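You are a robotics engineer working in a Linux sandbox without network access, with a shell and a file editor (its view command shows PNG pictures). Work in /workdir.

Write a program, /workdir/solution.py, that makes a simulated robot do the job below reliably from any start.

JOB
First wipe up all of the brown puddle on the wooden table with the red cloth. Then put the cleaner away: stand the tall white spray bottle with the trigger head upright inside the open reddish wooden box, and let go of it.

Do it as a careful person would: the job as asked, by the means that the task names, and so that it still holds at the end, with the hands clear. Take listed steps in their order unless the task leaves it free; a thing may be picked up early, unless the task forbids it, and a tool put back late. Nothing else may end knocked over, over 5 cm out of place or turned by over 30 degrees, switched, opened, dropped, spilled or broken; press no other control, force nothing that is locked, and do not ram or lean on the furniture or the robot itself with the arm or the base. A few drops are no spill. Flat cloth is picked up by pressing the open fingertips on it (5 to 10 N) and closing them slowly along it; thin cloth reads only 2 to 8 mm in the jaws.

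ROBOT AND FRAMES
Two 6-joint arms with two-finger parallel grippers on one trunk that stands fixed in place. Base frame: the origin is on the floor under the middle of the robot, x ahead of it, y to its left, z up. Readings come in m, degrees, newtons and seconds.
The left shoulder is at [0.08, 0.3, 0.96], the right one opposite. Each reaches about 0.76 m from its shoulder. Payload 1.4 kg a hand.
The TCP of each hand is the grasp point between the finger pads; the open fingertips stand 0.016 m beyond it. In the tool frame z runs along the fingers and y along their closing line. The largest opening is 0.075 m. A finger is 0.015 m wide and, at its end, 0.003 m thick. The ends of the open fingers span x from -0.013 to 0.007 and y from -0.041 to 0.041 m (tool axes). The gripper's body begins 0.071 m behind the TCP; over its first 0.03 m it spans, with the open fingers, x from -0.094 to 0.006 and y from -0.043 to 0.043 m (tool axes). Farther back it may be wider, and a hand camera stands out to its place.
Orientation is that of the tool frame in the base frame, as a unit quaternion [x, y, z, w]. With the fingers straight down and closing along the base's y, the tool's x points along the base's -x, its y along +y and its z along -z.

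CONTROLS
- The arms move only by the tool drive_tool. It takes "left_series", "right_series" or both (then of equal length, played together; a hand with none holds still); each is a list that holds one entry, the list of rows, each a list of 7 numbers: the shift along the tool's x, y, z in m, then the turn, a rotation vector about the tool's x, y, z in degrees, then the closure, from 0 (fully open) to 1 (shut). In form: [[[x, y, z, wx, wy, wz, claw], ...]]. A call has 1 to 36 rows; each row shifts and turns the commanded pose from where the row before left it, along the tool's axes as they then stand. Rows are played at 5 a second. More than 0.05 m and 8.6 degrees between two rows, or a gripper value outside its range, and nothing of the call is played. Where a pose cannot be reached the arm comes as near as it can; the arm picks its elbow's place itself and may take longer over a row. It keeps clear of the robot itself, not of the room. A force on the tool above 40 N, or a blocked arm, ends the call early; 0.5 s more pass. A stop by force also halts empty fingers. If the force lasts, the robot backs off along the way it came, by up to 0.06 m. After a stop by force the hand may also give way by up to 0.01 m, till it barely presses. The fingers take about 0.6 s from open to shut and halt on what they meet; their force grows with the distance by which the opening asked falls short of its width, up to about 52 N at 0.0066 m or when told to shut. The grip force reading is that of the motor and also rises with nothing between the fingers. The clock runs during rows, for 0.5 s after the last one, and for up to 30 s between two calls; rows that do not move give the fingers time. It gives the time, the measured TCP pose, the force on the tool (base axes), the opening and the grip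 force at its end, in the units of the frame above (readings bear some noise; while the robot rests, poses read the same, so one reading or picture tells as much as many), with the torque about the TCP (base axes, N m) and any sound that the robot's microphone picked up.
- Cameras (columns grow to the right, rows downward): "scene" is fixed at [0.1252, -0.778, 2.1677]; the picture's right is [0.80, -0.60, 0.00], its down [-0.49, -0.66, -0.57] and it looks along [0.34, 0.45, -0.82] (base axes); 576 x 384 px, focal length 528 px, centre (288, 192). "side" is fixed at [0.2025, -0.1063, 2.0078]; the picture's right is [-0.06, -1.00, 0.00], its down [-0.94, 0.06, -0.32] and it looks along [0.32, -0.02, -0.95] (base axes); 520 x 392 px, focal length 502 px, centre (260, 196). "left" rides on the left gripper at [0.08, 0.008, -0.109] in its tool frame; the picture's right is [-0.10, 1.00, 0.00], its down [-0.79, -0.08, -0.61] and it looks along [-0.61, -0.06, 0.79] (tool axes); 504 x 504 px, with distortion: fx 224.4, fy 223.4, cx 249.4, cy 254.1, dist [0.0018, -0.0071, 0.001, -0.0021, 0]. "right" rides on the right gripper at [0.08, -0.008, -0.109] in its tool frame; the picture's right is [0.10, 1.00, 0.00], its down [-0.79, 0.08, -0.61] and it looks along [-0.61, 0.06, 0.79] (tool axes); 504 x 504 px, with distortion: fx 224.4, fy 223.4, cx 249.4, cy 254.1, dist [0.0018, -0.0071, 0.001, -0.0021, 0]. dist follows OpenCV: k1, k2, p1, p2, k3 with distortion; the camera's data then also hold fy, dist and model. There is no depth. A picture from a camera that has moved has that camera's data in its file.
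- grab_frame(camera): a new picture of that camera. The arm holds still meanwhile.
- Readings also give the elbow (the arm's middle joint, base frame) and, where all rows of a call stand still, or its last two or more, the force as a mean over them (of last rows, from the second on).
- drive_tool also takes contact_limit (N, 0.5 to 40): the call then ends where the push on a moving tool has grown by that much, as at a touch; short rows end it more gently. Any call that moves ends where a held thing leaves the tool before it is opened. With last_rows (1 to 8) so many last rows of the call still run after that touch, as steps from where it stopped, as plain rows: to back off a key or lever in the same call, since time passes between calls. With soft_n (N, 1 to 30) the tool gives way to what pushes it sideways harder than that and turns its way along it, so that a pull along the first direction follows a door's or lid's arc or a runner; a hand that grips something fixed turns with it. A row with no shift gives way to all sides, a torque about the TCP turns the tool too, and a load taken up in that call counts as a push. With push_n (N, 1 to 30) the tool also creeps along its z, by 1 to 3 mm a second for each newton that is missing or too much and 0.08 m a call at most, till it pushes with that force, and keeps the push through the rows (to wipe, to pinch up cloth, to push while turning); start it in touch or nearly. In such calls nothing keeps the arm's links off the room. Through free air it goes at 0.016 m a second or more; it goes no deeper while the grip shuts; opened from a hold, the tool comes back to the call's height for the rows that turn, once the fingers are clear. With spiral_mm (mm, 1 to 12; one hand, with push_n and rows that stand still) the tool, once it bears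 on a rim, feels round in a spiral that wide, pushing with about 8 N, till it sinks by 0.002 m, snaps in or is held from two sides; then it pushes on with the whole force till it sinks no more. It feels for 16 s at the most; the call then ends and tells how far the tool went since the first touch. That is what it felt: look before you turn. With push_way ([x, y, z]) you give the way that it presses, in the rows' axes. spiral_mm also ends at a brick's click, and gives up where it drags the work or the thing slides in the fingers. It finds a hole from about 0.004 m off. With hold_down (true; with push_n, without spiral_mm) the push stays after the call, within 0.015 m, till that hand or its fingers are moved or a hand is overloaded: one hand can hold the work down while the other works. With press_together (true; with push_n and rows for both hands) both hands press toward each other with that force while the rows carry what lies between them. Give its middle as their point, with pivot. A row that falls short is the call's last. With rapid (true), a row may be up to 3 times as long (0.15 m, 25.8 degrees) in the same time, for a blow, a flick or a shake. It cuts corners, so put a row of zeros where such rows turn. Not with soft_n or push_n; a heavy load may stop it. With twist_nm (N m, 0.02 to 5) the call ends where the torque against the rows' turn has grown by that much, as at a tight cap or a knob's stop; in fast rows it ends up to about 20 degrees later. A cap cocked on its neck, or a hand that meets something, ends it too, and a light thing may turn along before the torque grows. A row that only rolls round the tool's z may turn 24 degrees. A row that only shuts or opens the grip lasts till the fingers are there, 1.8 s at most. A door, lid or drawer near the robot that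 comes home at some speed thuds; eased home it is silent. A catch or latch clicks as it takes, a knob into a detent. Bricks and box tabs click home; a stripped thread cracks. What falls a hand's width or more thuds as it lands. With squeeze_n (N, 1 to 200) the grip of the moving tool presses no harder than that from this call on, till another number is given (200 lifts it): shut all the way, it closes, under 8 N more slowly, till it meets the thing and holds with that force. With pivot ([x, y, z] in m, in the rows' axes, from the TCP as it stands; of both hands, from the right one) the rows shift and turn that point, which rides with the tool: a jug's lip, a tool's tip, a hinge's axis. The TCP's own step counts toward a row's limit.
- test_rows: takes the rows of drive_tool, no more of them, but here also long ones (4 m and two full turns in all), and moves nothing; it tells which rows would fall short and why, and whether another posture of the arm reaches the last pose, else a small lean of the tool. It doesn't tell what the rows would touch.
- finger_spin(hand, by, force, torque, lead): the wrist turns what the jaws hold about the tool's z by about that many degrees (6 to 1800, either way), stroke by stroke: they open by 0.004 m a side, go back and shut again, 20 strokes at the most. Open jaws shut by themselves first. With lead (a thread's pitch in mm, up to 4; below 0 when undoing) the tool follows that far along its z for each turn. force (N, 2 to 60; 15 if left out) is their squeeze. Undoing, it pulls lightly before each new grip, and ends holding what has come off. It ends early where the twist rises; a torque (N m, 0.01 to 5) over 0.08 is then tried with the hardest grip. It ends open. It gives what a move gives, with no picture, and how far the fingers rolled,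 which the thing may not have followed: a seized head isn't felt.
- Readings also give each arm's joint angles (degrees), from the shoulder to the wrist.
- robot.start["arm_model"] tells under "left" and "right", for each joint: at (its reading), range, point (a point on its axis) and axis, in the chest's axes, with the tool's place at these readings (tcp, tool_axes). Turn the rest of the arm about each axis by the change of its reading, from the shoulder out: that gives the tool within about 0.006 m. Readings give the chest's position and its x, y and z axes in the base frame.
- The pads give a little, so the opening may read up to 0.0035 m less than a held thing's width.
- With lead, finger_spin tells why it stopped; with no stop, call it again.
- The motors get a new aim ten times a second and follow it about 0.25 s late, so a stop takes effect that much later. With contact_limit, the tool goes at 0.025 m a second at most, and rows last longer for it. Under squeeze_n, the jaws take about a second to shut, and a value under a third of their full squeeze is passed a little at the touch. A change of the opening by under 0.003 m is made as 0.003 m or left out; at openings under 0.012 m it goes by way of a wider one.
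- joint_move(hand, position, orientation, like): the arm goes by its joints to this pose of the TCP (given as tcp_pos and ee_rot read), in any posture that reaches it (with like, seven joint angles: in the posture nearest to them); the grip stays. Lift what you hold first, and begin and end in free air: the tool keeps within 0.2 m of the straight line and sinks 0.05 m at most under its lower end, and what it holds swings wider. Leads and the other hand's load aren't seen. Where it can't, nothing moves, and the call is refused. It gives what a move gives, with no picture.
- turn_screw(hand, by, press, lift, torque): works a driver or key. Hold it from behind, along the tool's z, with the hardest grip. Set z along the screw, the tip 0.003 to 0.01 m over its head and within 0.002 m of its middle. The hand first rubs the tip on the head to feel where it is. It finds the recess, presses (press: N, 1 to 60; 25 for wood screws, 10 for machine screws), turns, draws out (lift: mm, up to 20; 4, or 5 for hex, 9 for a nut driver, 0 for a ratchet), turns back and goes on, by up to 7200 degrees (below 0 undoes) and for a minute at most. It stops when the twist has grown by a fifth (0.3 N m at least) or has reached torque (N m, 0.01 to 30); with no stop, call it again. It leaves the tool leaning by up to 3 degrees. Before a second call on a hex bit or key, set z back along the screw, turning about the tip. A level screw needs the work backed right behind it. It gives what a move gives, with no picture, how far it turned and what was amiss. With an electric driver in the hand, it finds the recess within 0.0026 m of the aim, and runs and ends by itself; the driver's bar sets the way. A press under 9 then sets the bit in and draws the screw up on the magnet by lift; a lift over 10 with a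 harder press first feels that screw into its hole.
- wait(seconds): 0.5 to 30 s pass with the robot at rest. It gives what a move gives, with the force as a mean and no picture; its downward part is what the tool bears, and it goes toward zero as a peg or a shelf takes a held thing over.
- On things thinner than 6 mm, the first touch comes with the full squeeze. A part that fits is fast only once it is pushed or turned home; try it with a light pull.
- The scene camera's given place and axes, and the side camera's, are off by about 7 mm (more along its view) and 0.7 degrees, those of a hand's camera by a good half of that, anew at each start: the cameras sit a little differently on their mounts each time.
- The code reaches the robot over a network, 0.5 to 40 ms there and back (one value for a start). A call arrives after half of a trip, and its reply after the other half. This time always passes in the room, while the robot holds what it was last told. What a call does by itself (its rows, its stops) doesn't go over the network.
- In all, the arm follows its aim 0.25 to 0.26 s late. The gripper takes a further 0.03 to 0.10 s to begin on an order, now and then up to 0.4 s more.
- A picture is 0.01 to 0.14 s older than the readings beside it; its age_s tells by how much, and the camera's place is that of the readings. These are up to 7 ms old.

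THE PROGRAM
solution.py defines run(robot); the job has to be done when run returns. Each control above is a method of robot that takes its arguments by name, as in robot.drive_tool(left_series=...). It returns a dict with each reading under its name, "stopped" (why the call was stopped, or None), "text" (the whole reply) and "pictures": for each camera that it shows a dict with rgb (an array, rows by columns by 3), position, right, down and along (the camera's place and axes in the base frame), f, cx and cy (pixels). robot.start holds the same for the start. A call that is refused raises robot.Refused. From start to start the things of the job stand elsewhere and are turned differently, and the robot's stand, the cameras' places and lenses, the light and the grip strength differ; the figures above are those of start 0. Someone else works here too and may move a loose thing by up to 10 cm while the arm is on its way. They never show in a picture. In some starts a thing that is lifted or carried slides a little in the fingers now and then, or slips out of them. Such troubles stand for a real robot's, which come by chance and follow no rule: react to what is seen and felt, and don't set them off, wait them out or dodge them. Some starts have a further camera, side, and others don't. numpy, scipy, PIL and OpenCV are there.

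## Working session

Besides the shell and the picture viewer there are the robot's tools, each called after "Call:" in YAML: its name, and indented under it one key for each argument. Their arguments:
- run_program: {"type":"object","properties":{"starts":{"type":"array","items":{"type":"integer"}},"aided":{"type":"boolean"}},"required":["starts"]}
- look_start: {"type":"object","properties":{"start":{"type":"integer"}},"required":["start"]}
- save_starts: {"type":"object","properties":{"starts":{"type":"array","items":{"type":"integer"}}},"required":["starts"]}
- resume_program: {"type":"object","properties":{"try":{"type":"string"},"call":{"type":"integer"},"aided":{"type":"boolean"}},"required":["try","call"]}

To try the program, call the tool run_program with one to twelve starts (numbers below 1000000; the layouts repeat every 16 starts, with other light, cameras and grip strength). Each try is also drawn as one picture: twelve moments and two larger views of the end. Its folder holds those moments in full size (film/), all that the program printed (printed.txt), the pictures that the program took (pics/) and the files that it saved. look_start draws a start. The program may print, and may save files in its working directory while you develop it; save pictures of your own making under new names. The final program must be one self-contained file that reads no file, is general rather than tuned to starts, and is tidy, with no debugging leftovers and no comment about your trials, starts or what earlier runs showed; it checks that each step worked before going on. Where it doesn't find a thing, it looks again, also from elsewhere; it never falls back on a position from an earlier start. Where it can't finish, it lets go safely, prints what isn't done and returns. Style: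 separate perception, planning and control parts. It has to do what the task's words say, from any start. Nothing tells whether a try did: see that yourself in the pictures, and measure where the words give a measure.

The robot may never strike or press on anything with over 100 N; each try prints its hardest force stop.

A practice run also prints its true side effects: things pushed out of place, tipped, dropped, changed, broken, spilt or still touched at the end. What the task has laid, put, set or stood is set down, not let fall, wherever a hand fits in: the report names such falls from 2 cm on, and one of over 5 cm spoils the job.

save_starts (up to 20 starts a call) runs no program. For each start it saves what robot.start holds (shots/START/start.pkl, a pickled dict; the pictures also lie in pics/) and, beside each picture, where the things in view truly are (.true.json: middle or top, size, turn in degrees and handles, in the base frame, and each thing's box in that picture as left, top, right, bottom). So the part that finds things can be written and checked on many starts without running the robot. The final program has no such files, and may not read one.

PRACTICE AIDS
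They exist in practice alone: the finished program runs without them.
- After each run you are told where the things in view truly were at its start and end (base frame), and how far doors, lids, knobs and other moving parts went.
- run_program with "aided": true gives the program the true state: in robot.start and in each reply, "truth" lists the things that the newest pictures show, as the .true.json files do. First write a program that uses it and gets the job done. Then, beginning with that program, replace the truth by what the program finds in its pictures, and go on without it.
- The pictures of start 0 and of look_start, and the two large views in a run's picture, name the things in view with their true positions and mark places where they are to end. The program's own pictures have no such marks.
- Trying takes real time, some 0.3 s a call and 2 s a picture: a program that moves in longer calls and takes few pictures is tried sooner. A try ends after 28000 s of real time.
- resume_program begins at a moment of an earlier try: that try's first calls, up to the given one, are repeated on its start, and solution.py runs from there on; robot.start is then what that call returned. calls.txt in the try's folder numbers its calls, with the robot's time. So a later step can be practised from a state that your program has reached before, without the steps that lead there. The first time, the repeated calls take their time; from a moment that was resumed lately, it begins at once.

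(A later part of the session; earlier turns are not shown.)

View /workdir/v/z.png

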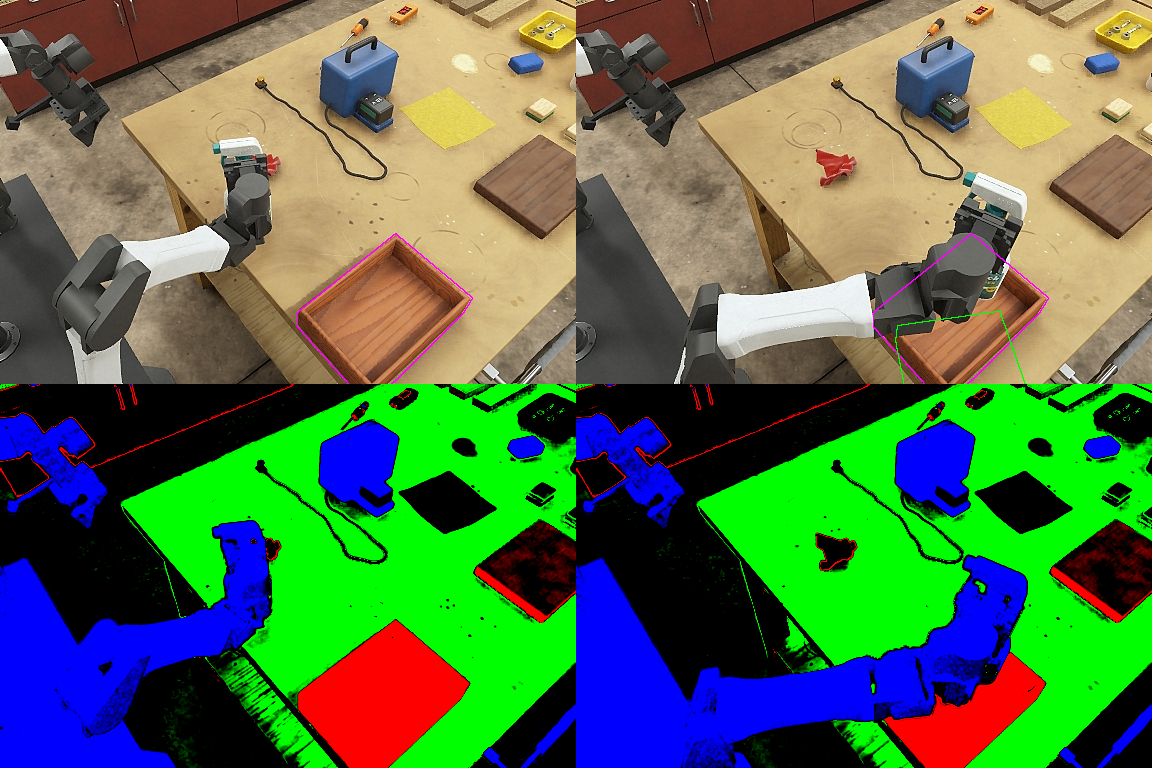

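```bash
cd /workdir && ls && wc -l src/*.py dev/head.py && cat dev/build.sh dev/head.py src/a_geometry.py src/b_perception.py
```

```text
dev
pics
runs
shots
solution.py
src
start0
v
  132 src/a_geometry.py
  314 src/b_perception.py
  132 src/c_planning.py
  103 src/d_control.py
  284 src/e_job.py
   10 dev/head.py
  975 total
#!/bin/bash
# build.sh final | build.sh ONLY NOSIDE
cd /workdir
python - "$@" <<'PY'
import sys,glob
parts=[open(f).read().strip('\n') for f in ['dev/head.py']+sorted(glob.glob('src/*.py'))]
s='\n\n\n'.join(parts)+'\n'
if sys.argv[1]!='final': s+=f"\nONLY={sys.argv[1]!r}; NOSIDE={len(sys.argv)>2}\n"+open('dev/rec.py').read()+open('dev/wrap.py').read()
compile(s,'solution.py','exec'); open('solution.py','w').write(s)
PY
import itertools
from collections import namedtuple
from contextlib import suppress
from functools import cached_property

import cv2
import numpy as np
from numpy import radians as rad
from scipy.spatial.transform import Rotation

# ----------------------------------------------------------------------------
# Geometry and kinematics
# ----------------------------------------------------------------------------

UP = np.array([0.0, 0.0, 1.0])

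# The TCP's place; the fingers lean by tilt from straight down toward the azimuth and roll about
# themselves (radians); lift is the upward force that the hand exerts there, in newtons.
Pose = namedtuple("Pose", "position azimuth tilt roll lift", defaults=(0.0, 0.0))


def turn(vector):
    """Rotation matrix of a rotation vector in radians."""
    return cv2.Rodrigues(np.asarray(vector, float))[0]


def turn_vector(matrix):
    return Rotation.from_matrix(matrix).as_rotvec()


def heading(angle):
    return np.array([np.cos(angle), np.sin(angle), 0.0])


def bearing(vector):
    return float(np.arctan2(vector[1], vector[0]))


def wrap(angle):
    return (angle + np.pi) % (2 * np.pi) - np.pi


def at_height(point, z):
    return np.array([point[0], point[1], z], float)


def level_distance(a, b):
    return np.linalg.norm((a - b)[..., :2], axis=-1)


def shifted(pose, shift):
    return pose._replace(position=pose.position + shift)


def tool_axes(pose):
    down = np.diag([-1.0, 1.0, -1.0])
    return turn(pose.azimuth * UP) @ turn([0, -pose.tilt, 0]) @ down @ turn(pose.roll * UP)


class Kinematics:
    """One arm's chain, built from the model that the robot reports."""

    STIFFNESS = np.array([80.0, 80.0, 80.0, 10.0, 10.0, 10.0])  # of the joints, in N m / rad
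    LEAST_ELBOW_BEND = rad(30)

    def __init__(self, start, side):
        model = start["arm_model"][side]
        origin = np.array(start["chest position"])
        frame = np.array(start["chest axes"]).T
        self.real = [i for i, axis in enumerate(model["axis"]) if any(axis)]
        axes = np.array(model["axis"])[self.real] @ frame.T
        self.axes = axes / np.linalg.norm(axes, axis=1, keepdims=True)
        self.points = np.array(model["point"])[self.real] @ frame.T + origin
        self.shoulder = self.points[0]
        self.home = rad(np.array(model["at"])[self.real])
        limits = rad(np.array(model["range"])[self.real])
        self.low, self.high = limits[:, 0] + rad(2), limits[:, 1] - rad(2)
        self.low[2] = self.LEAST_ELBOW_BEND
        self.tcp = frame @ model["tcp"] + origin
        self.tool = Rotation.from_matrix(frame @ np.array(model["tool_axes"]).T).as_matrix()

    def chain(self, joints):
        """TCP position, tool axes, and each joint's point and axis."""
        rotation, shift = np.eye(3), np.zeros(3)
        points, axes = [], []
        for point, axis, angle in zip(self.points, self.axes, joints - self.home):
            points.append(rotation @ point + shift)
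            axes.append(rotation @ axis)
            step = turn(axis * angle)
            shift = shift + rotation @ (point - step @ point)
            rotation = rotation @ step
        return rotation @ self.tcp + shift, rotation @ self.tool, np.array(points), np.array(axes)

    def solve(self, pose):
        """Joint angles for a pose, or None where it is out of reach."""
        joints = self.home.copy()
        for _ in range(40):
            tcp, tool, points, axes = self.chain(joints)
            error = np.r_[pose.position - tcp, 0.25 * turn_vector(tool_axes(pose) @ tool.T)]
            if np.linalg.norm(error) < 2e-4:
                return joints
            jacobian = np.vstack([np.cross(axes, tcp - points).T, 0.25 * axes.T])
            step = np.linalg.solve(jacobian.T @ jacobian + 1e-5 * np.eye(6), jacobian.T @ error)
            moved = np.clip(joints + step * min(1.0, 0.5 / np.abs(step).max()), self.low, self.high)
            if np.abs(moved - joints).max() < 1e-4:
                break
            joints = moved
        return None

    def aim_for(self, pose):
        """The angles to which the soft joints must be sent so that the hand exerts its force, or None."""
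        joints = self.solve(pose)
        if joints is None:
            return None
        tcp, _, points, axes = self.chain(joints)
        aim = joints + np.cross(axes, tcp - points) @ UP * pose.lift / self.STIFFNESS
        return aim if np.all((self.low <= aim) & (aim <= self.high)) else None

    def outward(self, point):
        """The azimuth from the shoulder to a point."""
        return bearing(point - self.shoulder)

    def drawn_in(self, pose):
        """The pose, drawn toward the shoulder as far as the arm's length requires."""
        if self.aim_for(pose) is not None:
            return pose
        inward = -heading(self.outward(pose.position))
        least, most = 0.0, 0.25
        while most - least > 0.002:
            middle = (least + most) / 2
            least, most = (middle, most) if self.aim_for(shifted(pose, middle * inward)) is None else (least, middle)
        return shifted(pose, most * inward)

    def reach(self, height, tilt, swivel=0.0):
        """How far from the shoulder the TCP gets with the hand swivelled from straight outward."""
        beyond = Pose(at_height(self.shoulder + 0.8 * heading(0), height), swivel, tilt)
        return level_distance(self.drawn_in(beyond).position, self.shoulder)

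    def within(self, distance, point):
        """The point, drawn toward the shoulder till it is no farther from it than this."""
        excess = max(0.0, level_distance(point, self.shoulder) - distance)
        return point - excess * heading(self.outward(point))
# ----------------------------------------------------------------------------
# Perception
# ----------------------------------------------------------------------------

TABLE_HEIGHT = 0.88
WORK_AREA = ((0.44, 0.88), (-0.70, 0.70))  # the part of the table within the arms' reach
CELL = 0.002  # of the maps of the table top

BOX_HALF = np.array([0.10, 0.14])
BOX_HEIGHT = 0.07
BOX_WALL = 0.013
BOTTLE_HALF = np.array([0.052, 0.029])  # along and across the nozzle's direction
COLLAR_HEIGHT = 0.219
# Height, half length and half width of the bottle from its label up, and of its collar.
BOTTLE_PROFILE = np.array([(110, 52, 29), (120, 48, 27.3), (145, 34.7, 20.2), (172, 19.7, 19),
                           (180, 15.7, 16), (187, 13.5, 13.5), (210, 13.5, 13.5)]) / 1000
COLLAR_PROFILE = np.array([(210, 16, 16), (228, 16, 16)]) / 1000
LINK_RADIUS = 0.055

LEAST_AREA = {"cloth": 25e-4, "puddle": 1.5e-4}
LEAST_MATCH = 0.15
LEAST_OUTLINE_MATCH = 0.68


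def ramp(value, zero, one):
    return np.clip((value - zero) / (one - zero), 0.0, 1.0)


def grid(x_range, y_range, step, z):
    x, y = np.meshgrid(np.arange(*x_range, step), np.arange(*y_range, step), indexing="ij")
    return np.stack([x, y, np.full_like(x, z)], -1)


def around(point, radius):
    return (point[0] - radius, point[0] + radius), (point[1] - radius, point[1] + radius)


class View:
    """A picture with its camera, and its colours told apart against the table's wood."""

    def __init__(self, picture):
        self.position = np.array(picture["position"])
        self.axes = np.array([picture["right"], picture["down"], picture["along"]])
        self.focal = np.array([picture["f"], picture.get("fy", picture["f"])])
        self.centre = np.array([picture["cx"], picture["cy"]])
        self.rgb = np.ascontiguousarray(picture["rgb"], np.uint8)
        if "dist" in picture:
            lens = np.vstack([np.c_[np.diag(self.focal), self.centre], [0, 0, 1]])
            self.rgb = cv2.undistort(self.rgb, lens, np.array(picture["dist"], float))
        red, green, blue = cv2.split(np.log(cv2.GaussianBlur(self.rgb.astype(np.float32), (0, 0), 0.6) + 4))
        self.tones = np.dstack([red - green, green - blue, green])

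    def project(self, points):
        local = (points - self.position) @ self.axes.T
        pixels = self.centre + self.focal * local[..., :2] / np.maximum(local[..., 2:], 1e-3)
        return np.clip(pixels, -4000, 4000).astype(np.float32)

    def sample(self, image, points):
        """The image's values where a 2-D array of points appears; 0 outside the picture."""
        return cv2.remap(image, self.project(points), None, cv2.INTER_LINEAR)

    def steepness(self, points):
        """Sine of the angle at which the camera looks down on points."""
        sight = self.position - points
        return sight[..., 2] / np.linalg.norm(sight, axis=-1)

    def onto(self, pixels, origin, normal):
        """Where the rays through pixels meet a plane."""
        rays = np.c_[(pixels - self.centre) / self.focal, np.ones(len(pixels))] @ self.axes
        return self.position + rays * ((origin - self.position) @ normal / (rays @ normal))[:, None]

    @cached_property
    def colours(self):
        """How well each pixel fits each colour of the job, from 0 to 1."""
        cells = grid(*WORK_AREA, 0.01, TABLE_HEIGHT)
        top = self.sample(self.tones, cells)[self.steepness(cells) > 0.35]
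        wooden = top[(top[:, 0] > 0) & (top[:, 0] < 0.4) & (top[:, 1] > 0.22) & (top[:, 2] > 4.2)]
        wood = np.median(wooden, 0) if len(wooden) > 50 else np.float32([0.21, 0.38, 5.0])
        red, yellow, light = cv2.split(self.tones - wood)
        grey = ramp(yellow, -0.2, -0.28) * ramp(red, 0.0, -0.08)
        return {
            "wood": ramp(np.hypot(red, yellow), 0.13, 0.07) * ramp(light, -0.7, -0.45),
            "cloth": ramp(red, 0.3, 0.44) * ramp(yellow, -0.08, -0.16) * ramp(light + red, -0.65, -0.45),
            "puddle": (ramp(0.5 * red + 0.87 * yellow, 0.06, 0.22) * ramp(light, -0.45, -0.3)
                       * ramp(abs(0.87 * red - 0.5 * yellow), 0.11, 0.06)),
            "box": ramp(red, 0.1, 0.2) * ramp(abs(red - 0.7 * yellow - 0.3), 0.24, 0.15),
            "grey": grey,
            "white": grey * ramp(light, -0.45, -0.2) * ramp(yellow, -0.55, -0.45),
            "teal": ramp(red, -0.3, -0.55) * ramp(abs(yellow + 0.29), 0.2, 0.12),
        }

    def covered_by(self, links):
        """1 where the robot's links, given as pairs of points, may be in the picture."""
        mask = np.zeros(self.rgb.shape[:2], np.float32)
        for link in links:
            depth = ((link - self.position) @ self.axes[2]).min()
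            if depth > 0.1:
                ends = self.project(link).astype(int).tolist()
                cv2.line(mask, *ends, 1.0, int(2 * LINK_RADIUS * self.focal[0] / depth))
        return mask


def disc(radius):
    size = 2 * round(radius / CELL) + 1
    return cv2.getStructuringElement(cv2.MORPH_ELLIPSE, (size, size))


def find_patch(view, colour, area, height):
    """The points of the largest patch of a colour on the bare wood of an area, or None.

    Pieces that lie close together count as one patch, since glare may cut through it.
    """
    cells = grid(*area, CELL, height)
    mask = np.uint8((view.sample(view.colours[colour], cells) > 0.5) & (view.steepness(cells) > 0.2))
    mask = cv2.morphologyEx(cv2.morphologyEx(mask, cv2.MORPH_OPEN, disc(0.004)), cv2.MORPH_CLOSE, disc(0.012))
    wood, box = (view.sample(view.colours[name], cells) for name in ("wood", "box"))
    count, labels = cv2.connectedComponents(cv2.dilate(mask, disc(0.02)))
    patches = []
    for label in range(1, count):
        border = cv2.morphologyEx(np.uint8(labels == label), cv2.MORPH_GRADIENT, disc(0.004)) > 0
        patch = cells[(labels == label) & (mask > 0)]
        if len(patch) * CELL ** 2 > LEAST_AREA[colour] and wood[border].mean() > max(0.3, 3 * box[border].mean()):
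            patches.append(patch)
    return max(patches, key=len, default=None)


def bare_share(view, points):
    """How much of these points of the table shows bare wood."""
    return float(view.sample(view.colours["wood"], points[None]).mean())


def rings(*levels, count=24):
    """Points of level ellipses, each given as (height, half length, half width)."""
    angle = np.linspace(0, 2 * np.pi, count, endpoint=False)
    return np.vstack([np.c_[a * np.cos(angle), b * np.sin(angle), np.full(count, z)] for z, a, b in levels])


def slab(half_width, *profile):
    """Corners of a part with this (x, z) profile."""
    return np.array([(x, y, z) for x, z in profile for y in (-half_width, half_width)])


class Shape:
    """A rigid thing made of convex parts, each of one paint, that stands on its origin."""

    def __init__(self, *parts):
        self.paints = [paint for paint, _ in parts]
        self.parts = [points for _, points in parts]

    def draw(self, view, position, rotation):
        """A picture that holds, for each pixel, the paint seen there (0 for none)."""
        image = np.zeros(view.rgb.shape[:2], np.uint8)
        parts = [points @ rotation.T + position for points in self.parts]
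        for i in np.argsort([-np.linalg.norm(points.mean(0) - view.position) for points in parts]):
            hull = cv2.convexHull(view.project(parts[i]))
            cv2.fillConvexPoly(image, np.round(hull * 16).astype(np.int32), self.paints[i], shift=4)
        return image

    def probes(self):
        """Points spread through the parts, with their paints."""
        for paint, points in zip(self.paints, self.parts):
            for point in points[::max(1, len(points) // 7)]:
                yield paint, 0.8 * point + 0.2 * points.mean(0)


WHITE, TEAL, LABEL, CHERRY = 1, 2, 3, 4
BOTTLE = Shape(
    (LABEL, rings((0.0, *BOTTLE_HALF), BOTTLE_PROFILE[0])),
    (WHITE, rings(*BOTTLE_PROFILE[:-1])),
    (WHITE, rings(*BOTTLE_PROFILE[-2:])),
    (TEAL, rings(*COLLAR_PROFILE)),
    (TEAL, rings((0.228, 0.011, 0.011), (0.24, 0.011, 0.011))),
    (WHITE, slab(0.013, (0.045, 0.248), (0.045, 0.27), (-0.02, 0.268), (-0.04, 0.25), (-0.04, 0.232))),
    (TEAL, slab(0.008, (0.046, 0.25), (0.046, 0.268), (0.059, 0.268), (0.059, 0.25))),
    (TEAL, slab(0.005, (0.034, 0.245), (0.041, 0.245), (0.048, 0.225), (0.044, 0.202), (0.04, 0.202))),
)
BOX = Shape((CHERRY, slab(BOX_HALF[1], *[(x, z) for x in (-BOX_HALF[0], BOX_HALF[0]) for z in (0, BOX_HEIGHT)])))


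def evidence(view, links):
    """For each paint, a picture of how much each pixel speaks for it or against it.

    Grey pixels may belong to the robot, in front of the thing, and count for little.
    """
    c = view.colours
    white = c["white"] * (1 - view.covered_by(links))
    return {
        WHITE: 1.3 * white - 1 + 0.7 * c["grey"] * (1 - c["teal"]),
        TEAL: 5 * c["teal"] - 1,
        LABEL: 1.2 * np.maximum(white, c["teal"]) - 0.2 - 0.8 * np.maximum(c["wood"], c["box"]),
        CHERRY: 2 * c["box"] - 1 + 0.9 * c["grey"],
    }


# A thing's place and turn, how well the picture bears them out, and the way up along it.
Sighting = namedtuple("Sighting", "position yaw match axis", defaults=(UP,))


def fit(shape, view, links, area, height):
    """Where in an area the upright shape explains the picture best, or None."""
    maps = evidence(view, links)
    places = grid(*area, 0.012, height).reshape(-1, 3)
    yaws = rad(np.arange(0, 360, 15))
    rough = np.array([sum(view.sample(maps[paint], (places + turn(yaw * UP) @ point)[None])[0]
                          for paint, point in shape.probes()) for yaw in yaws])

    def agreement(pose):
        image = shape.draw(view, at_height(pose, height), turn(pose[2] * UP))
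        x, y, w, h = cv2.boundingRect(image)
        window = np.s_[y:y + h, x:x + w]
        return {paint: maps[paint][window][image[window] == paint] for paint in set(shape.paints)}

    def score(pose):
        return sum(float(values.sum()) for values in agreement(pose).values())

    found = []
    for _ in range(3):
        place = places[rough.max(0).argmax()]
        rough[:, np.linalg.norm(places - place, axis=1) < 0.05] = -np.inf
        for pose in sorted((np.r_[place[:2], yaw] for yaw in yaws[::2]), key=score)[-3:]:
            found.append(climb(score, pose, np.array([0.008, 0.008, rad(12)])))
    pose = max(found, key=score)
    match = score(pose) / max(1, sum(values.size for values in agreement(pose).values()))
    return Sighting(at_height(pose, height), wrap(pose[2]), float(match)) if match > LEAST_MATCH else None


def climb(score, start, steps):
    """Pattern search for the nearest peak of a score."""
    best, value = start, score(start)
    for scale in (1.0, 0.5, 0.25, 0.125):
        improved = True
        while improved:
            improved = False
            for step in np.vstack([np.diag(steps), -np.diag(steps)]) * scale:
                trial = score(best + step)
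                if trial > value:
                    best, value, improved = best + step, trial, True
    return best


def find_collar(view, guess, yaw, leeway):
    """The middle of the bottle's collar in a close picture, within the leeway of a guess, or None.

    Teal spots of the collar's size are tried in turn; the one whose outline fits best is taken.
    """
    step = 0.002
    facing = heading(bearing(guess - view.position))
    span = (-leeway - 0.03, leeway + 0.03)
    plane = guess + grid(span, span, step, 0.0) @ np.array([UP, np.cross(UP, facing), facing])
    teal = cv2.blur(view.sample(view.colours["teal"], plane - 0.012 * facing), (13, 7))
    around = np.roll(teal, 10, 0) + np.roll(teal, 15, 1) + np.roll(teal, -15, 1)
    spots = (teal - around)[15:-15, 15:-15].ravel()
    places = plane[15:-15, 15:-15].reshape(-1, 3)
    found = []
    for _ in range(4):
        place = places[spots.argmax()]
        if spots.max() > 0.1:
            found += [trace_outline(view, place, yaw, lean * facing) for lean in rad([-7, 0, 7])]
        spots[np.linalg.norm(places - place, axis=1) < 0.015] = 0
    found = [sighting for sighting in found if sighting.match > LEAST_OUTLINE_MATCH]
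    return max(found, key=lambda sighting: sighting.match, default=None)


def trace_outline(view, collar, yaw, lean):
    """Shift and lean the bottle till its outline lies on the picture's edges."""
    picture = cv2.GaussianBlur(np.sqrt(view.rgb.astype(np.float32)), (0, 0), 0.7)
    expected = np.r_[collar, lean[:2], yaw]
    leeway = np.array([0.03, 0.03, 0.03, rad(2), rad(2), rad(3)])
    state = expected.copy()

    def rotation(state):
        return turn([*state[3:5], 0]) @ turn(state[5] * UP)

    def pixels_of(state, points):
        return view.project(points @ rotation(state).T + state[:3])

    for reach in (14, 12, 10, 8, 7, 6, 5, 4, 4):
        points, normals = outline((view.position - state[:3]) @ rotation(state))
        pixels = pixels_of(state, points)
        normals = (normals @ rotation(state).T @ view.axes.T)[:, :2]
        normals /= np.linalg.norm(normals, axis=1, keepdims=True)
        offsets = np.arange(-reach, reach + 0.1, 0.25)
        across = np.float32(pixels[:, None] + offsets[:, None] * normals[:, None])
        samples = cv2.remap(picture, across, None, cv2.INTER_CUBIC, borderMode=cv2.BORDER_REPLICATE)
        slope = np.linalg.norm(np.gradient(samples, 0.25, axis=1), axis=2) * np.exp(-0.5 * (offsets / reach) ** 2)
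        misses = offsets[slope.argmax(1)]
        weights = ramp(slope.max(1), 0.2, 0.8) / (1 + (misses / (0.35 * reach)) ** 2)
        shifts = np.array([pixels_of(state + nudge, points) - pixels for nudge in 1e-3 * np.eye(6)])
        jacobian = (shifts * normals).sum(2).T / 1e-3
        stiffness = jacobian.T * weights @ jacobian + np.diag((0.3 * reach / leeway) ** 2)
        pull = jacobian.T * weights @ misses + (expected - state) * (0.3 * reach / leeway) ** 2
        state += np.linalg.solve(stiffness, pull)
    return Sighting(state[:3], state[5], float(weights.mean()), rotation(state)[:, 2])


def outline(eye):
    """Points on the edges of the shoulder, neck and collar as seen from the eye, and their normals.

    All are given in the bottle's own axes, from the middle of its collar.
    """
    points, normals = [], []
    for profile in (BOTTLE_PROFILE, COLLAR_PROFILE):
        heights = np.arange(profile[0, 0], profile[-1, 0], 0.002) + 0.001
        levels = np.transpose([np.interp(heights, profile[:, 0], column) for column in profile.T])
        skin = rings(*levels, count=90).reshape(len(levels), -1, 3) - COLLAR_HEIGHT * UP
        outward = np.cross(np.gradient(skin, axis=1), np.gradient(skin, axis=0))
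        seen = ((eye - skin) * outward).sum(2) > 0
        grazed = seen & ~(np.roll(seen, 1, 1) & np.roll(seen, -1, 1))
        points.append(skin[grazed])
        normals.append(outward[grazed])
    height, radius, _ = COLLAR_PROFILE[0]
    outward = np.array([heading(bearing(eye) + angle) for angle in np.linspace(-0.7, 0.7, 15)])
    rim = radius * outward + (height - COLLAR_HEIGHT) * UP
    return np.vstack([*points, rim]), np.vstack([*normals, np.cross(rim - eye, np.cross(UP, outward))])
```

```bash
cd /workdir && cat src/c_planning.py src/d_control.py
```

```text
# ----------------------------------------------------------------------------
# Planning
# ----------------------------------------------------------------------------

FULL_OPENING = 0.075

TABLE_TILTS = rad([38, 40, 42, 44, 46])  # leaning any more, the hand's camera meets the table
TOUCH_HEIGHT = 0.02  # of the TCP when the slanting fingertips rest on the table
LANE_SPACING = 0.025
WIPE_MARGIN = 0.04

LEVEL = rad(90)
GRIP_HEIGHT = 0.191  # of the TCP above the bottle's foot, at its neck
GRIP_DEPTH = 0.005  # of the neck behind the TCP
# The nozzle's turns from the way of approach at which the fingers miss the trigger, and their opening.
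APPROACHES = [(rad(angle), FULL_OPENING) for angle in (0, -25, 25, 180)] + [(rad(-90), 0.05), (rad(90), 0.05)]
SWIVELS = rad(np.arange(-45, 46, 5))


def between(poses, pace):
    """Poses for one row each along straight lines through the given ones, without the first."""
    steps = []
    for start, end in zip(poses, poses[1:]):
        a, b = np.hstack(start), np.hstack(end)
        change = np.abs(b - a)
        count = max(np.linalg.norm(change[:3]) / pace, change[3:6].max() / rad(6), change[6] / 1.2, 1)
        steps += [Pose(row[:3], *row[3:]) for row in np.linspace(a, b, int(np.ceil(count)) + 1)[1:]]
    return steps


def closing(start, end, rows):
    """Openings for one row each, with two more rows for the fingers to arrive."""
    return [*np.linspace(start, end, rows + 1)[1:].tolist(), end, end]


def first_reachable(kinematics, poses):
    """The first of the poses that is within reach; failing that, the last one drawn in."""
    return kinematics.drawn_in(next((pose for pose in poses if kinematics.aim_for(pose) is not None), poses[-1]))


def resting(kinematics):
    """A pose off the table and out of the fixed cameras' way."""
    return Pose(at_height(kinematics.shoulder + 0.25 * heading(0), 1.02), 0.0, rad(20))


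def lookouts(kinematics):
    """Poses short of the table from which the hand's camera overlooks it."""
    return [Pose(at_height(kinematics.shoulder + 0.27 * heading(azimuth), 1.22), azimuth, rad(22))
            for azimuth in rad([0, -25, 25])]


def looking_down_on(kinematics, point):
    """A pose with the hand rolled aside, so that its camera sees a point from above."""
    azimuth = kinematics.outward(point)
    return Pose(at_height(kinematics.within(0.6, point - 0.12 * heading(azimuth)), 1.04), azimuth, rad(42), rad(85))


def looking_ahead_at(kinematics, point):
    """A pose just short of a point, with the hand's camera on it."""
    azimuth = kinematics.outward(point)
    return Pose(at_height(kinematics.within(0.54, point - 0.07 * heading(azimuth)), 1.02), azimuth, rad(35))


def slanting(kinematics, point, roll, press):
    """The steepest pose that gets the fingertips to a point, or as near to it as they come."""
    azimuth = kinematics.outward(point)
    return first_reachable(kinematics, [Pose(point, azimuth, tilt, roll, -press) for tilt in TABLE_TILTS])


def pinch_point(kinematics, cloth, bottle):
    """A point well inside the cloth that the hand reaches with ease and clear of the bottle."""
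    hull = cv2.convexHull(np.float32(cloth[:, :2]))
    points = cloth[::5]
    depth = np.array([cv2.pointPolygonTest(hull, point[:2].tolist(), True) for point in points])
    radius = level_distance(points, kinematics.shoulder)
    easy = kinematics.reach(points[0, 2] + TOUCH_HEIGHT, TABLE_TILTS[0])
    merit = np.minimum(depth, 0.055) - 1.2 * np.maximum(radius - easy, 0) - 0.1 * level_distance(points, cloth.mean(0))
    if bottle is not None:
        hand = [points + (kinematics.shoulder - points) * (back / radius)[:, None] for back in (0, 0.08, 0.16, 0.24)]
        merit -= np.maximum(0.15 - level_distance(np.array(hand), bottle.position).min(0), 0)
    return points[merit.argmax()]


def wiping_lanes(kinematics, stain, height):
    """Corners of a zigzag over the stain and its margin, from the far side to the near one."""
    radii = level_distance(stain, kinematics.shoulder)
    azimuths = [kinematics.outward(point) for point in stain]
    far = min(radii.max() + WIPE_MARGIN / 2, kinematics.reach(height, TABLE_TILTS[-1]))
    near = min(radii.min(), far) - WIPE_MARGIN
    ends = [min(azimuths) - WIPE_MARGIN / near, max(azimuths) + WIPE_MARGIN / near]
    corners = []
    for radius in np.linspace(far, near, int(np.ceil((far - near) / LANE_SPACING)) + 1):
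        corners += [at_height(kinematics.shoulder + radius * heading(azimuth), height) for azimuth in ends]
        ends.reverse()
    return corners


def holding(foot, azimuth, roll=0.0, lift=0.0):
    """The pose in which the level hand has the neck of a bottle with its foot at this place."""
    return Pose(foot + GRIP_HEIGHT * UP + GRIP_DEPTH * heading(azimuth), azimuth, LEVEL, roll, lift)


def choose_approach(kinematics, bottle):
    """The azimuth from which to come at the bottle's neck, and the fingers' opening."""
    outward = kinematics.outward(bottle.position)
    wanted, opening = min(((wrap(bottle.yaw - nozzle - outward), opening) for nozzle, opening in APPROACHES),
                          key=lambda choice: abs(choice[0]))
    spare = bottle.position + 0.015 * heading(outward) + 0.015 * UP
    poses = [holding(spare, outward + swivel) for swivel in np.linspace(wanted, 0, 10)]
    return first_reachable(kinematics, poses).azimuth, opening


def room_in(box, foot, yaw):
    """The least gap between the box's walls and a bottle in it; below 0 it isn't inside."""
    outline = rings((0.0, *BOTTLE_HALF)) @ turn(yaw * UP).T + foot
    local = (outline - box.position) @ turn(box.yaw * UP)
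    return float((BOX_HALF - BOX_WALL - np.abs(local[:, :2])).min())


def choose_spot(kinematics, box, nozzle, swivel):
    """Where in the box to stand the bottle, and the hand's azimuth there.

    The nozzle's turn is counted from the hand's azimuth; the wrist should keep near its swivel.
    """
    middle = box.position + BOX_WALL * UP
    choices = []
    for other in SWIVELS:
        foot = kinematics.within(kinematics.reach(middle[2] + GRIP_HEIGHT + 0.02, LEVEL, other) - GRIP_DEPTH, middle)
        azimuth = kinematics.outward(foot) + other
        merit = min(room_in(box, foot, azimuth + nozzle), 0.055) - 0.015 * abs(other - swivel) - 0.005 * abs(other)
        choices.append((merit, foot, azimuth))
    return max(choices, key=lambda choice: choice[0])[1:]
# ----------------------------------------------------------------------------
# Control
# ----------------------------------------------------------------------------

BRISK, STEADY, GENTLE, SLOW = 0.03, 0.015, 0.012, 0.008  # m for each step


class Setback(Exception):
    """A step did not work out."""


class Arm:
    """Moves one hand through poses, and keeps track of the command that the rows build on."""

    def __init__(self, robot, side):
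        self.robot, self.side = robot, side
        self.kinematics = Kinematics(robot.start, side)
        self.readings = robot.start
        self.opening = min(self.width, FULL_OPENING)
        self.take_over()

    @property
    def position(self):
        return np.array(self.readings[f"{self.side}_tcp_pos"])

    @property
    def joints(self):
        return rad(np.array(self.readings[f"{self.side}_joint angles"])[self.kinematics.real])

    @property
    def width(self):
        return self.readings[f"{self.side}_grip_width"]

    def links(self):
        """The upper arm and the forearm, each as its two ends."""
        points = self.kinematics.chain(self.joints)[2]
        return [points[1:3], points[2:4]]

    def take_over(self):
        """Go on from the measured pose, as the robot does after a stop."""
        self.aim = self.joints
        tcp, tool = self.kinematics.chain(self.aim)[:2]
        azimuth = bearing(tool[:, 2] + 0.1 * heading(self.aim[0]))
        pose = Pose(tcp, azimuth, float(np.arccos(-tool[2, 2])))
        self.pose = pose._replace(roll=bearing(tool_axes(pose).T @ tool[:, 0]))

    def aim_for(self, pose):
        aim = self.kinematics.aim_for(self.kinematics.drawn_in(pose))
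        if aim is None:
            raise Setback("a pose is out of reach")
        return aim

    def jump(self, pose):
        """Go by the joints to a pose; this also sets the command anew."""
        aim = self.aim_for(pose)
        tcp, tool = self.kinematics.chain(aim)[:2]
        like = np.zeros(7)
        like[self.kinematics.real] = np.degrees(aim)
        self.call(self.robot.joint_move, hand=self.side, position=tcp.tolist(),
                  orientation=Rotation.from_matrix(tool).as_quat().tolist(), like=like.tolist())
        self.aim, self.pose = aim, pose

    def carry(self, *poses, pace):
        """Take a load through poses in short moves by the joints, which may end with it in the air."""
        for pose in between([self.pose, *poses], pace):
            self.jump(pose)

    def move(self, *poses, pace=BRISK):
        """Go in straight lines through poses."""
        self.play([(pose, self.opening) for pose in between([self.pose, *poses], pace)])

    def grip(self, opening, rows=6):
        """Bring the fingers evenly to an opening and give them time to get there."""
        self.play([(self.pose, width) for width in closing(self.opening, opening, rows)])

    def play(self, steps):
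        """Drive through steps, each a pose and an opening of the fingers."""
        aims = [self.aim_for(pose) for pose, _ in steps]
        rows = [row + [1 - opening / FULL_OPENING]
                for start, end, (_, opening) in zip([self.aim, *aims], aims, steps)
                for row in self.rows_between(start, end)]
        self.opening = steps[-1][1]
        for first in range(0, len(rows), 36):
            self.call(self.robot.drive_tool, **{f"{self.side}_series": [rows[first:first + 36]]})
        self.aim, self.pose = aims[-1], steps[-1][0]

    def rows_between(self, start, end):
        """Shifts and turns along the tool's axes that lead from one aim to another."""
        for count in itertools.count(1):
            frames = [self.kinematics.chain(aim)[:2] for aim in np.linspace(start, end, count + 1)]
            rows = np.array([np.r_[tool.T @ (next_tcp - tcp), np.degrees(turn_vector(tool.T @ next_tool))]
                             for (tcp, tool), (next_tcp, next_tool) in zip(frames, frames[1:])])
            if np.linalg.norm(rows[:, :3], axis=1).max() < 0.045 and np.linalg.norm(rows[:, 3:], axis=1).max() < 8:
                return rows.tolist()

    def call(self, control, **arguments):
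        try:
            self.readings = control(**arguments)
        except self.robot.Refused as refusal:
            raise Setback(f"the robot refused a move ({refusal})") from refusal
        if self.readings["stopped"]:
            self.take_over()
            raise Setback(self.readings["stopped"])
```

```bash
cd /workdir && cat src/e_job.py
```

```text
class Eyes:
    """Takes the pictures in which things are looked for."""

    def __init__(self, robot, arms):
        self.robot, self.arms = robot, arms
        self.fixed = [camera for camera in ("side", "scene") if camera in robot.start["pictures"]]

    def look(self, camera):
        return View(self.robot.grab_frame(camera=camera)["pictures"][camera])

    def links(self):
        return [link for arm in self.arms for link in arm.links()]

    def search(self, name, find, arm):
        """What find makes of the first picture that shows the thing, and that picture's camera.

        The fixed cameras are tried first, then again with the arm elsewhere and with its own camera.
        """
        for pose in [None, *lookouts(arm.kinematics)]:
            if pose:
                arm.move(pose)
            for camera in self.fixed + ([arm.side] if pose else []):
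                found = find(self.look(camera))
                if found is not None:
                    return found, camera
        raise Setback(f"the {name} can't be found")


# ----------------------------------------------------------------------------
# The job
# ----------------------------------------------------------------------------


class Wiping:
    """Wipes up the puddle with the cloth and lays the cloth back."""

    GOAL = "wiping up the puddle"
    ROUNDS = 3
    WIPE_FORCE, PINCH_FORCE = 3.0, 7.0
    PINCH_ROLLS = rad([0, -5, 5])  # tried in turn, so that both fingertips come to bear on the cloth
    THINNEST_FOLD = 0.0008
    TRAIL = 0.05  # of the dragged cloth behind the fingers

    def __init__(self, arm, eyes):
        self.arm, self.eyes, self.kinematics = arm, eyes, arm.kinematics
        self.table = TABLE_HEIGHT  # as this hand feels it
        self.rolls = itertools.cycle(self.PINCH_ROLLS)
        self.stain = self.cloth_place = self.roll = None

    def attempt(self):
        if self.stain is None:
            self.find_puddle()
        self.pick_up_cloth()
        self.scrub()
        self.lay_down_cloth()
        self.inspect()

    def withdraw(self):
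        if self.has_cloth():
            self.lay_down_cloth()
        self.let_go()
        self.arm.move(resting(self.kinematics))

    def find_puddle(self):
        rough, _ = self.eyes.search("puddle", lambda view: find_patch(view, "puddle", WORK_AREA, self.table), self.arm)
        _, close = self.look_for_brown(rough)
        self.stain = rough if close is None else close

    def look_for_brown(self, points):
        middle = points.mean(0)
        self.arm.move(looking_down_on(self.kinematics, middle))
        view = self.eyes.look(self.arm.side)
        return view, find_patch(view, "puddle", around(middle, 0.13), self.table)

    def pick_up_cloth(self):
        self.arm.move(resting(self.kinematics))
        (cloth, bottle), _ = self.eyes.search("cloth", self.find_cloth_and_bottle, self.arm)
        point = pinch_point(self.kinematics, cloth, bottle)
        self.arm.move(looking_ahead_at(self.kinematics, point))
        cloth = find_patch(self.eyes.look(self.arm.side), "cloth", around(point, 0.25), self.table)
        if cloth is None:
            raise Setback("the cloth is no longer where it was seen")
        if self.cloth_place is None:
            beyond = cloth + self.TRAIL * heading(bearing(cloth.mean(0) - self.stain.mean(0)))
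            self.cloth_place = pinch_point(self.kinematics, beyond, bottle)
        self.pinch(pinch_point(self.kinematics, cloth, bottle))

    def pinch(self, point):
        self.roll = next(self.rolls)
        self.arm.move(self.above(point, 0.05))
        self.arm.move(self.pressing(point, self.WIPE_FORCE), pace=SLOW)
        self.table = self.arm.position[2] - TOUCH_HEIGHT
        firm = self.pressing(point, self.PINCH_FORCE)
        self.arm.play([(pose, FULL_OPENING) for pose in between([self.arm.pose, firm], SLOW)]
                      + [(firm, opening) for opening in closing(FULL_OPENING, 0.0, 12)]
                      + [(pose, 0.0) for pose in between([firm, self.pressing(point, self.WIPE_FORCE)], SLOW)])
        self.table = self.arm.position[2] - TOUCH_HEIGHT
        self.arm.move(self.above(point, 0.03), pace=STEADY)
        self.check_cloth()

    def find_cloth_and_bottle(self, view):
        cloth = find_patch(view, "cloth", WORK_AREA, TABLE_HEIGHT)
        return None if cloth is None else (cloth, fit(BOTTLE, view, self.eyes.links(), WORK_AREA, TABLE_HEIGHT))

    def scrub(self):
        corners = wiping_lanes(self.kinematics, self.stain, self.table + TOUCH_HEIGHT)
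        for _ in range(self.ROUNDS):
            self.arm.move(self.above(corners[0], 0.025))
            self.arm.move(*[self.pressing(corner, self.WIPE_FORCE) for corner in corners],
                          self.above(corners[-1], 0.025), pace=STEADY)
            self.check_cloth()

    def lay_down_cloth(self):
        self.arm.move(self.above(self.cloth_place, 0.03), self.pressing(self.cloth_place, 0.0), pace=STEADY)
        self.let_go()

    def let_go(self):
        if self.arm.opening < FULL_OPENING:
            self.arm.grip(FULL_OPENING)
        if self.arm.position[2] < 1.0:
            self.arm.move(looking_ahead_at(self.kinematics, self.arm.position))

    def inspect(self):
        view, rest = self.look_for_brown(self.stain)
        if rest is not None:
            self.stain = np.vstack([self.stain, rest])
            raise Setback("some of the puddle is left")
        if bare_share(view, self.stain) < 0.7:
            raise Setback("the wiped place doesn't show bare wood")

    def has_cloth(self):
        return self.arm.opening == 0 and self.arm.width > self.THINNEST_FOLD

    def check_cloth(self):
        if not self.has_cloth():
            raise Setback("the cloth isn't in the fingers")

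    def pressing(self, point, force):
        return slanting(self.kinematics, at_height(point, self.table + TOUCH_HEIGHT), self.roll, force)

    def above(self, point, gap):
        return slanting(self.kinematics, at_height(point, self.table + TOUCH_HEIGHT + gap), self.roll, 0.0)


class Stowing:
    """Takes the bottle by its neck, stands it in the box and lets go."""

    GOAL = "standing the bottle in the box"
    WEIGHT = 7.0
    CARRY_HEIGHT = 0.16
    NECK_WIDTHS = (0.02, 0.04)

    def __init__(self, arm, eyes):
        self.arm, self.eyes, self.kinematics = arm, eyes, arm.kinematics
        self.camera = self.bottle = self.box = None
        self.origin = self.azimuth = self.roll = self.opening = None

    def attempt(self):
        self.survey()
        if not self.is_stowed():
            self.grasp()
            self.put_in_box()
            self.release()
            self.arm.move(resting(self.kinematics))
            self.survey()
        if not self.is_stowed():
            raise Setback("the bottle doesn't stand in the box")

    def withdraw(self):
        if self.has_bottle():
            self.hover(self.origin, self.azimuth)
            self.set_down(self.origin, self.azimuth)
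        if self.arm.pose.tilt > rad(60):
            self.release()
        self.arm.move(resting(self.kinematics))

    def survey(self):
        (self.bottle, self.box), self.camera = self.eyes.search("bottle or the box", self.find_both, self.arm)

    def find_both(self, view):
        found = [fit(shape, view, self.eyes.links(), WORK_AREA, TABLE_HEIGHT) for shape in (BOTTLE, BOX)]
        return found if all(found) else None

    def is_stowed(self):
        return room_in(self.box, self.bottle.position, self.bottle.yaw) > -0.012

    def grasp(self):
        self.azimuth, self.opening = choose_approach(self.kinematics, self.bottle)
        self.origin, self.roll = self.bottle.position, 0.0
        self.arm.grip(self.opening, rows=2)
        for standoff, rise, leeway, pace in ((0.18, 0.025, 0.07, BRISK), (0.1, 0, 0.03, STEADY), (0.05, 0, 0.02, SLOW)):
            foot = self.origin - standoff * heading(self.azimuth) + rise * UP
            self.arm.move(holding(foot, self.azimuth, self.roll), pace=pace)
            collar = find_collar(self.eyes.look(self.arm.side), self.origin + COLLAR_HEIGHT * UP, self.bottle.yaw, leeway)
            if collar is None:
                raise Setback("the bottle is no longer where it was seen")
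            self.origin = collar.position - COLLAR_HEIGHT * UP
            self.roll = float(np.arcsin(collar.axis @ np.cross(heading(self.azimuth), UP)))
        self.arm.move(holding(self.origin, self.azimuth, self.roll), pace=SLOW)
        self.arm.grip(0.0)
        self.check_bottle()

    def put_in_box(self):
        self.bottle = self.see_again(BOTTLE, self.bottle)
        offset = self.origin - self.bottle.position
        nozzle = self.bottle.yaw - self.azimuth
        swivel = self.azimuth - self.kinematics.outward(self.origin)
        self.box = self.see_again(BOX, self.box)
        for _ in range(4):
            box = self.box
            foot, azimuth = choose_spot(self.kinematics, box._replace(position=box.position + offset), nozzle, swivel)
            self.hover(foot, azimuth)
            self.box = self.see_again(BOX, box)
            if level_distance(self.box.position, box.position) > 0.03:
                continue
            self.set_down(foot, azimuth)
            meant = Sighting(foot - offset, azimuth + nozzle, 0.0)
            seen = self.see_again(BOTTLE, meant)
            if room_in(self.box, seen.position, seen.yaw) > 0 and self.arm.position[2] < foot[2] + GRIP_HEIGHT + 0.05:
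                return
            offset = at_height(foot - seen.position, offset[2])
        raise Setback("the bottle doesn't come to stand on the box's floor")

    def see_again(self, shape, last):
        """A new sighting by the fixed camera of the survey, or the last one where it is hidden."""
        if self.camera not in self.eyes.fixed:
            return last
        view = self.eyes.look(self.camera)
        return fit(shape, view, self.eyes.links(), around(last.position, 0.13), last.position[2]) or last

    def hover(self, foot, azimuth):
        """Take up the bottle's weight, raise it above the box's rim and bring it over a place."""
        goal = holding(at_height(foot, self.origin[2] + self.CARRY_HEIGHT), azimuth, self.roll, self.WEIGHT)
        bearing_it = self.arm.pose._replace(lift=self.WEIGHT)
        raised = bearing_it._replace(position=at_height(bearing_it.position, goal.position[2]))
        self.arm.carry(bearing_it, raised, pace=GENTLE)
        self.arm.carry(goal, pace=BRISK)
        self.check_bottle()

    def set_down(self, foot, azimuth):
        down = holding(foot, azimuth, self.roll, self.WEIGHT)
        self.arm.move(down, down._replace(lift=self.WEIGHT / 2), pace=SLOW)
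        self.arm.move(down._replace(position=at_height(down.position, self.arm.position[2]), lift=-1.0))
        self.check_bottle()

    def release(self):
        self.arm.grip(self.opening, rows=8)
        pose = self.arm.pose._replace(lift=0.0)
        self.arm.move(shifted(pose, -0.12 * heading(pose.azimuth)), pace=SLOW)

    def has_bottle(self):
        return self.arm.opening == 0 and self.NECK_WIDTHS[0] < self.arm.width < self.NECK_WIDTHS[1]

    def check_bottle(self):
        if not self.has_bottle():
            raise Setback("the bottle's neck isn't in the fingers")


def carry_out(step, attempts=8):
    """Try a step till it has worked, withdrawing the hand each time; tell whether it did."""
    for _ in range(attempts):
        try:
            step.attempt()
            step.withdraw()
            return True
        except Setback as setback:
            print(f"Setback in {step.GOAL}: {setback}.")
        with suppress(Setback):
            step.withdraw()
    return False


def run(robot):
    left, right = Arm(robot, "left"), Arm(robot, "right")
    eyes = Eyes(robot, (left, right))
    for arm in (left, right):
        with suppress(Setback):
            arm.jump(resting(arm.kinematics))
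    steps = [Wiping(left, eyes), Stowing(right, eyes)]
    while steps and carry_out(steps[0]):
        steps.pop(0)
    print("Not done: " + " and ".join(step.GOAL for step in steps) + "." if steps else "The job is done.")
```

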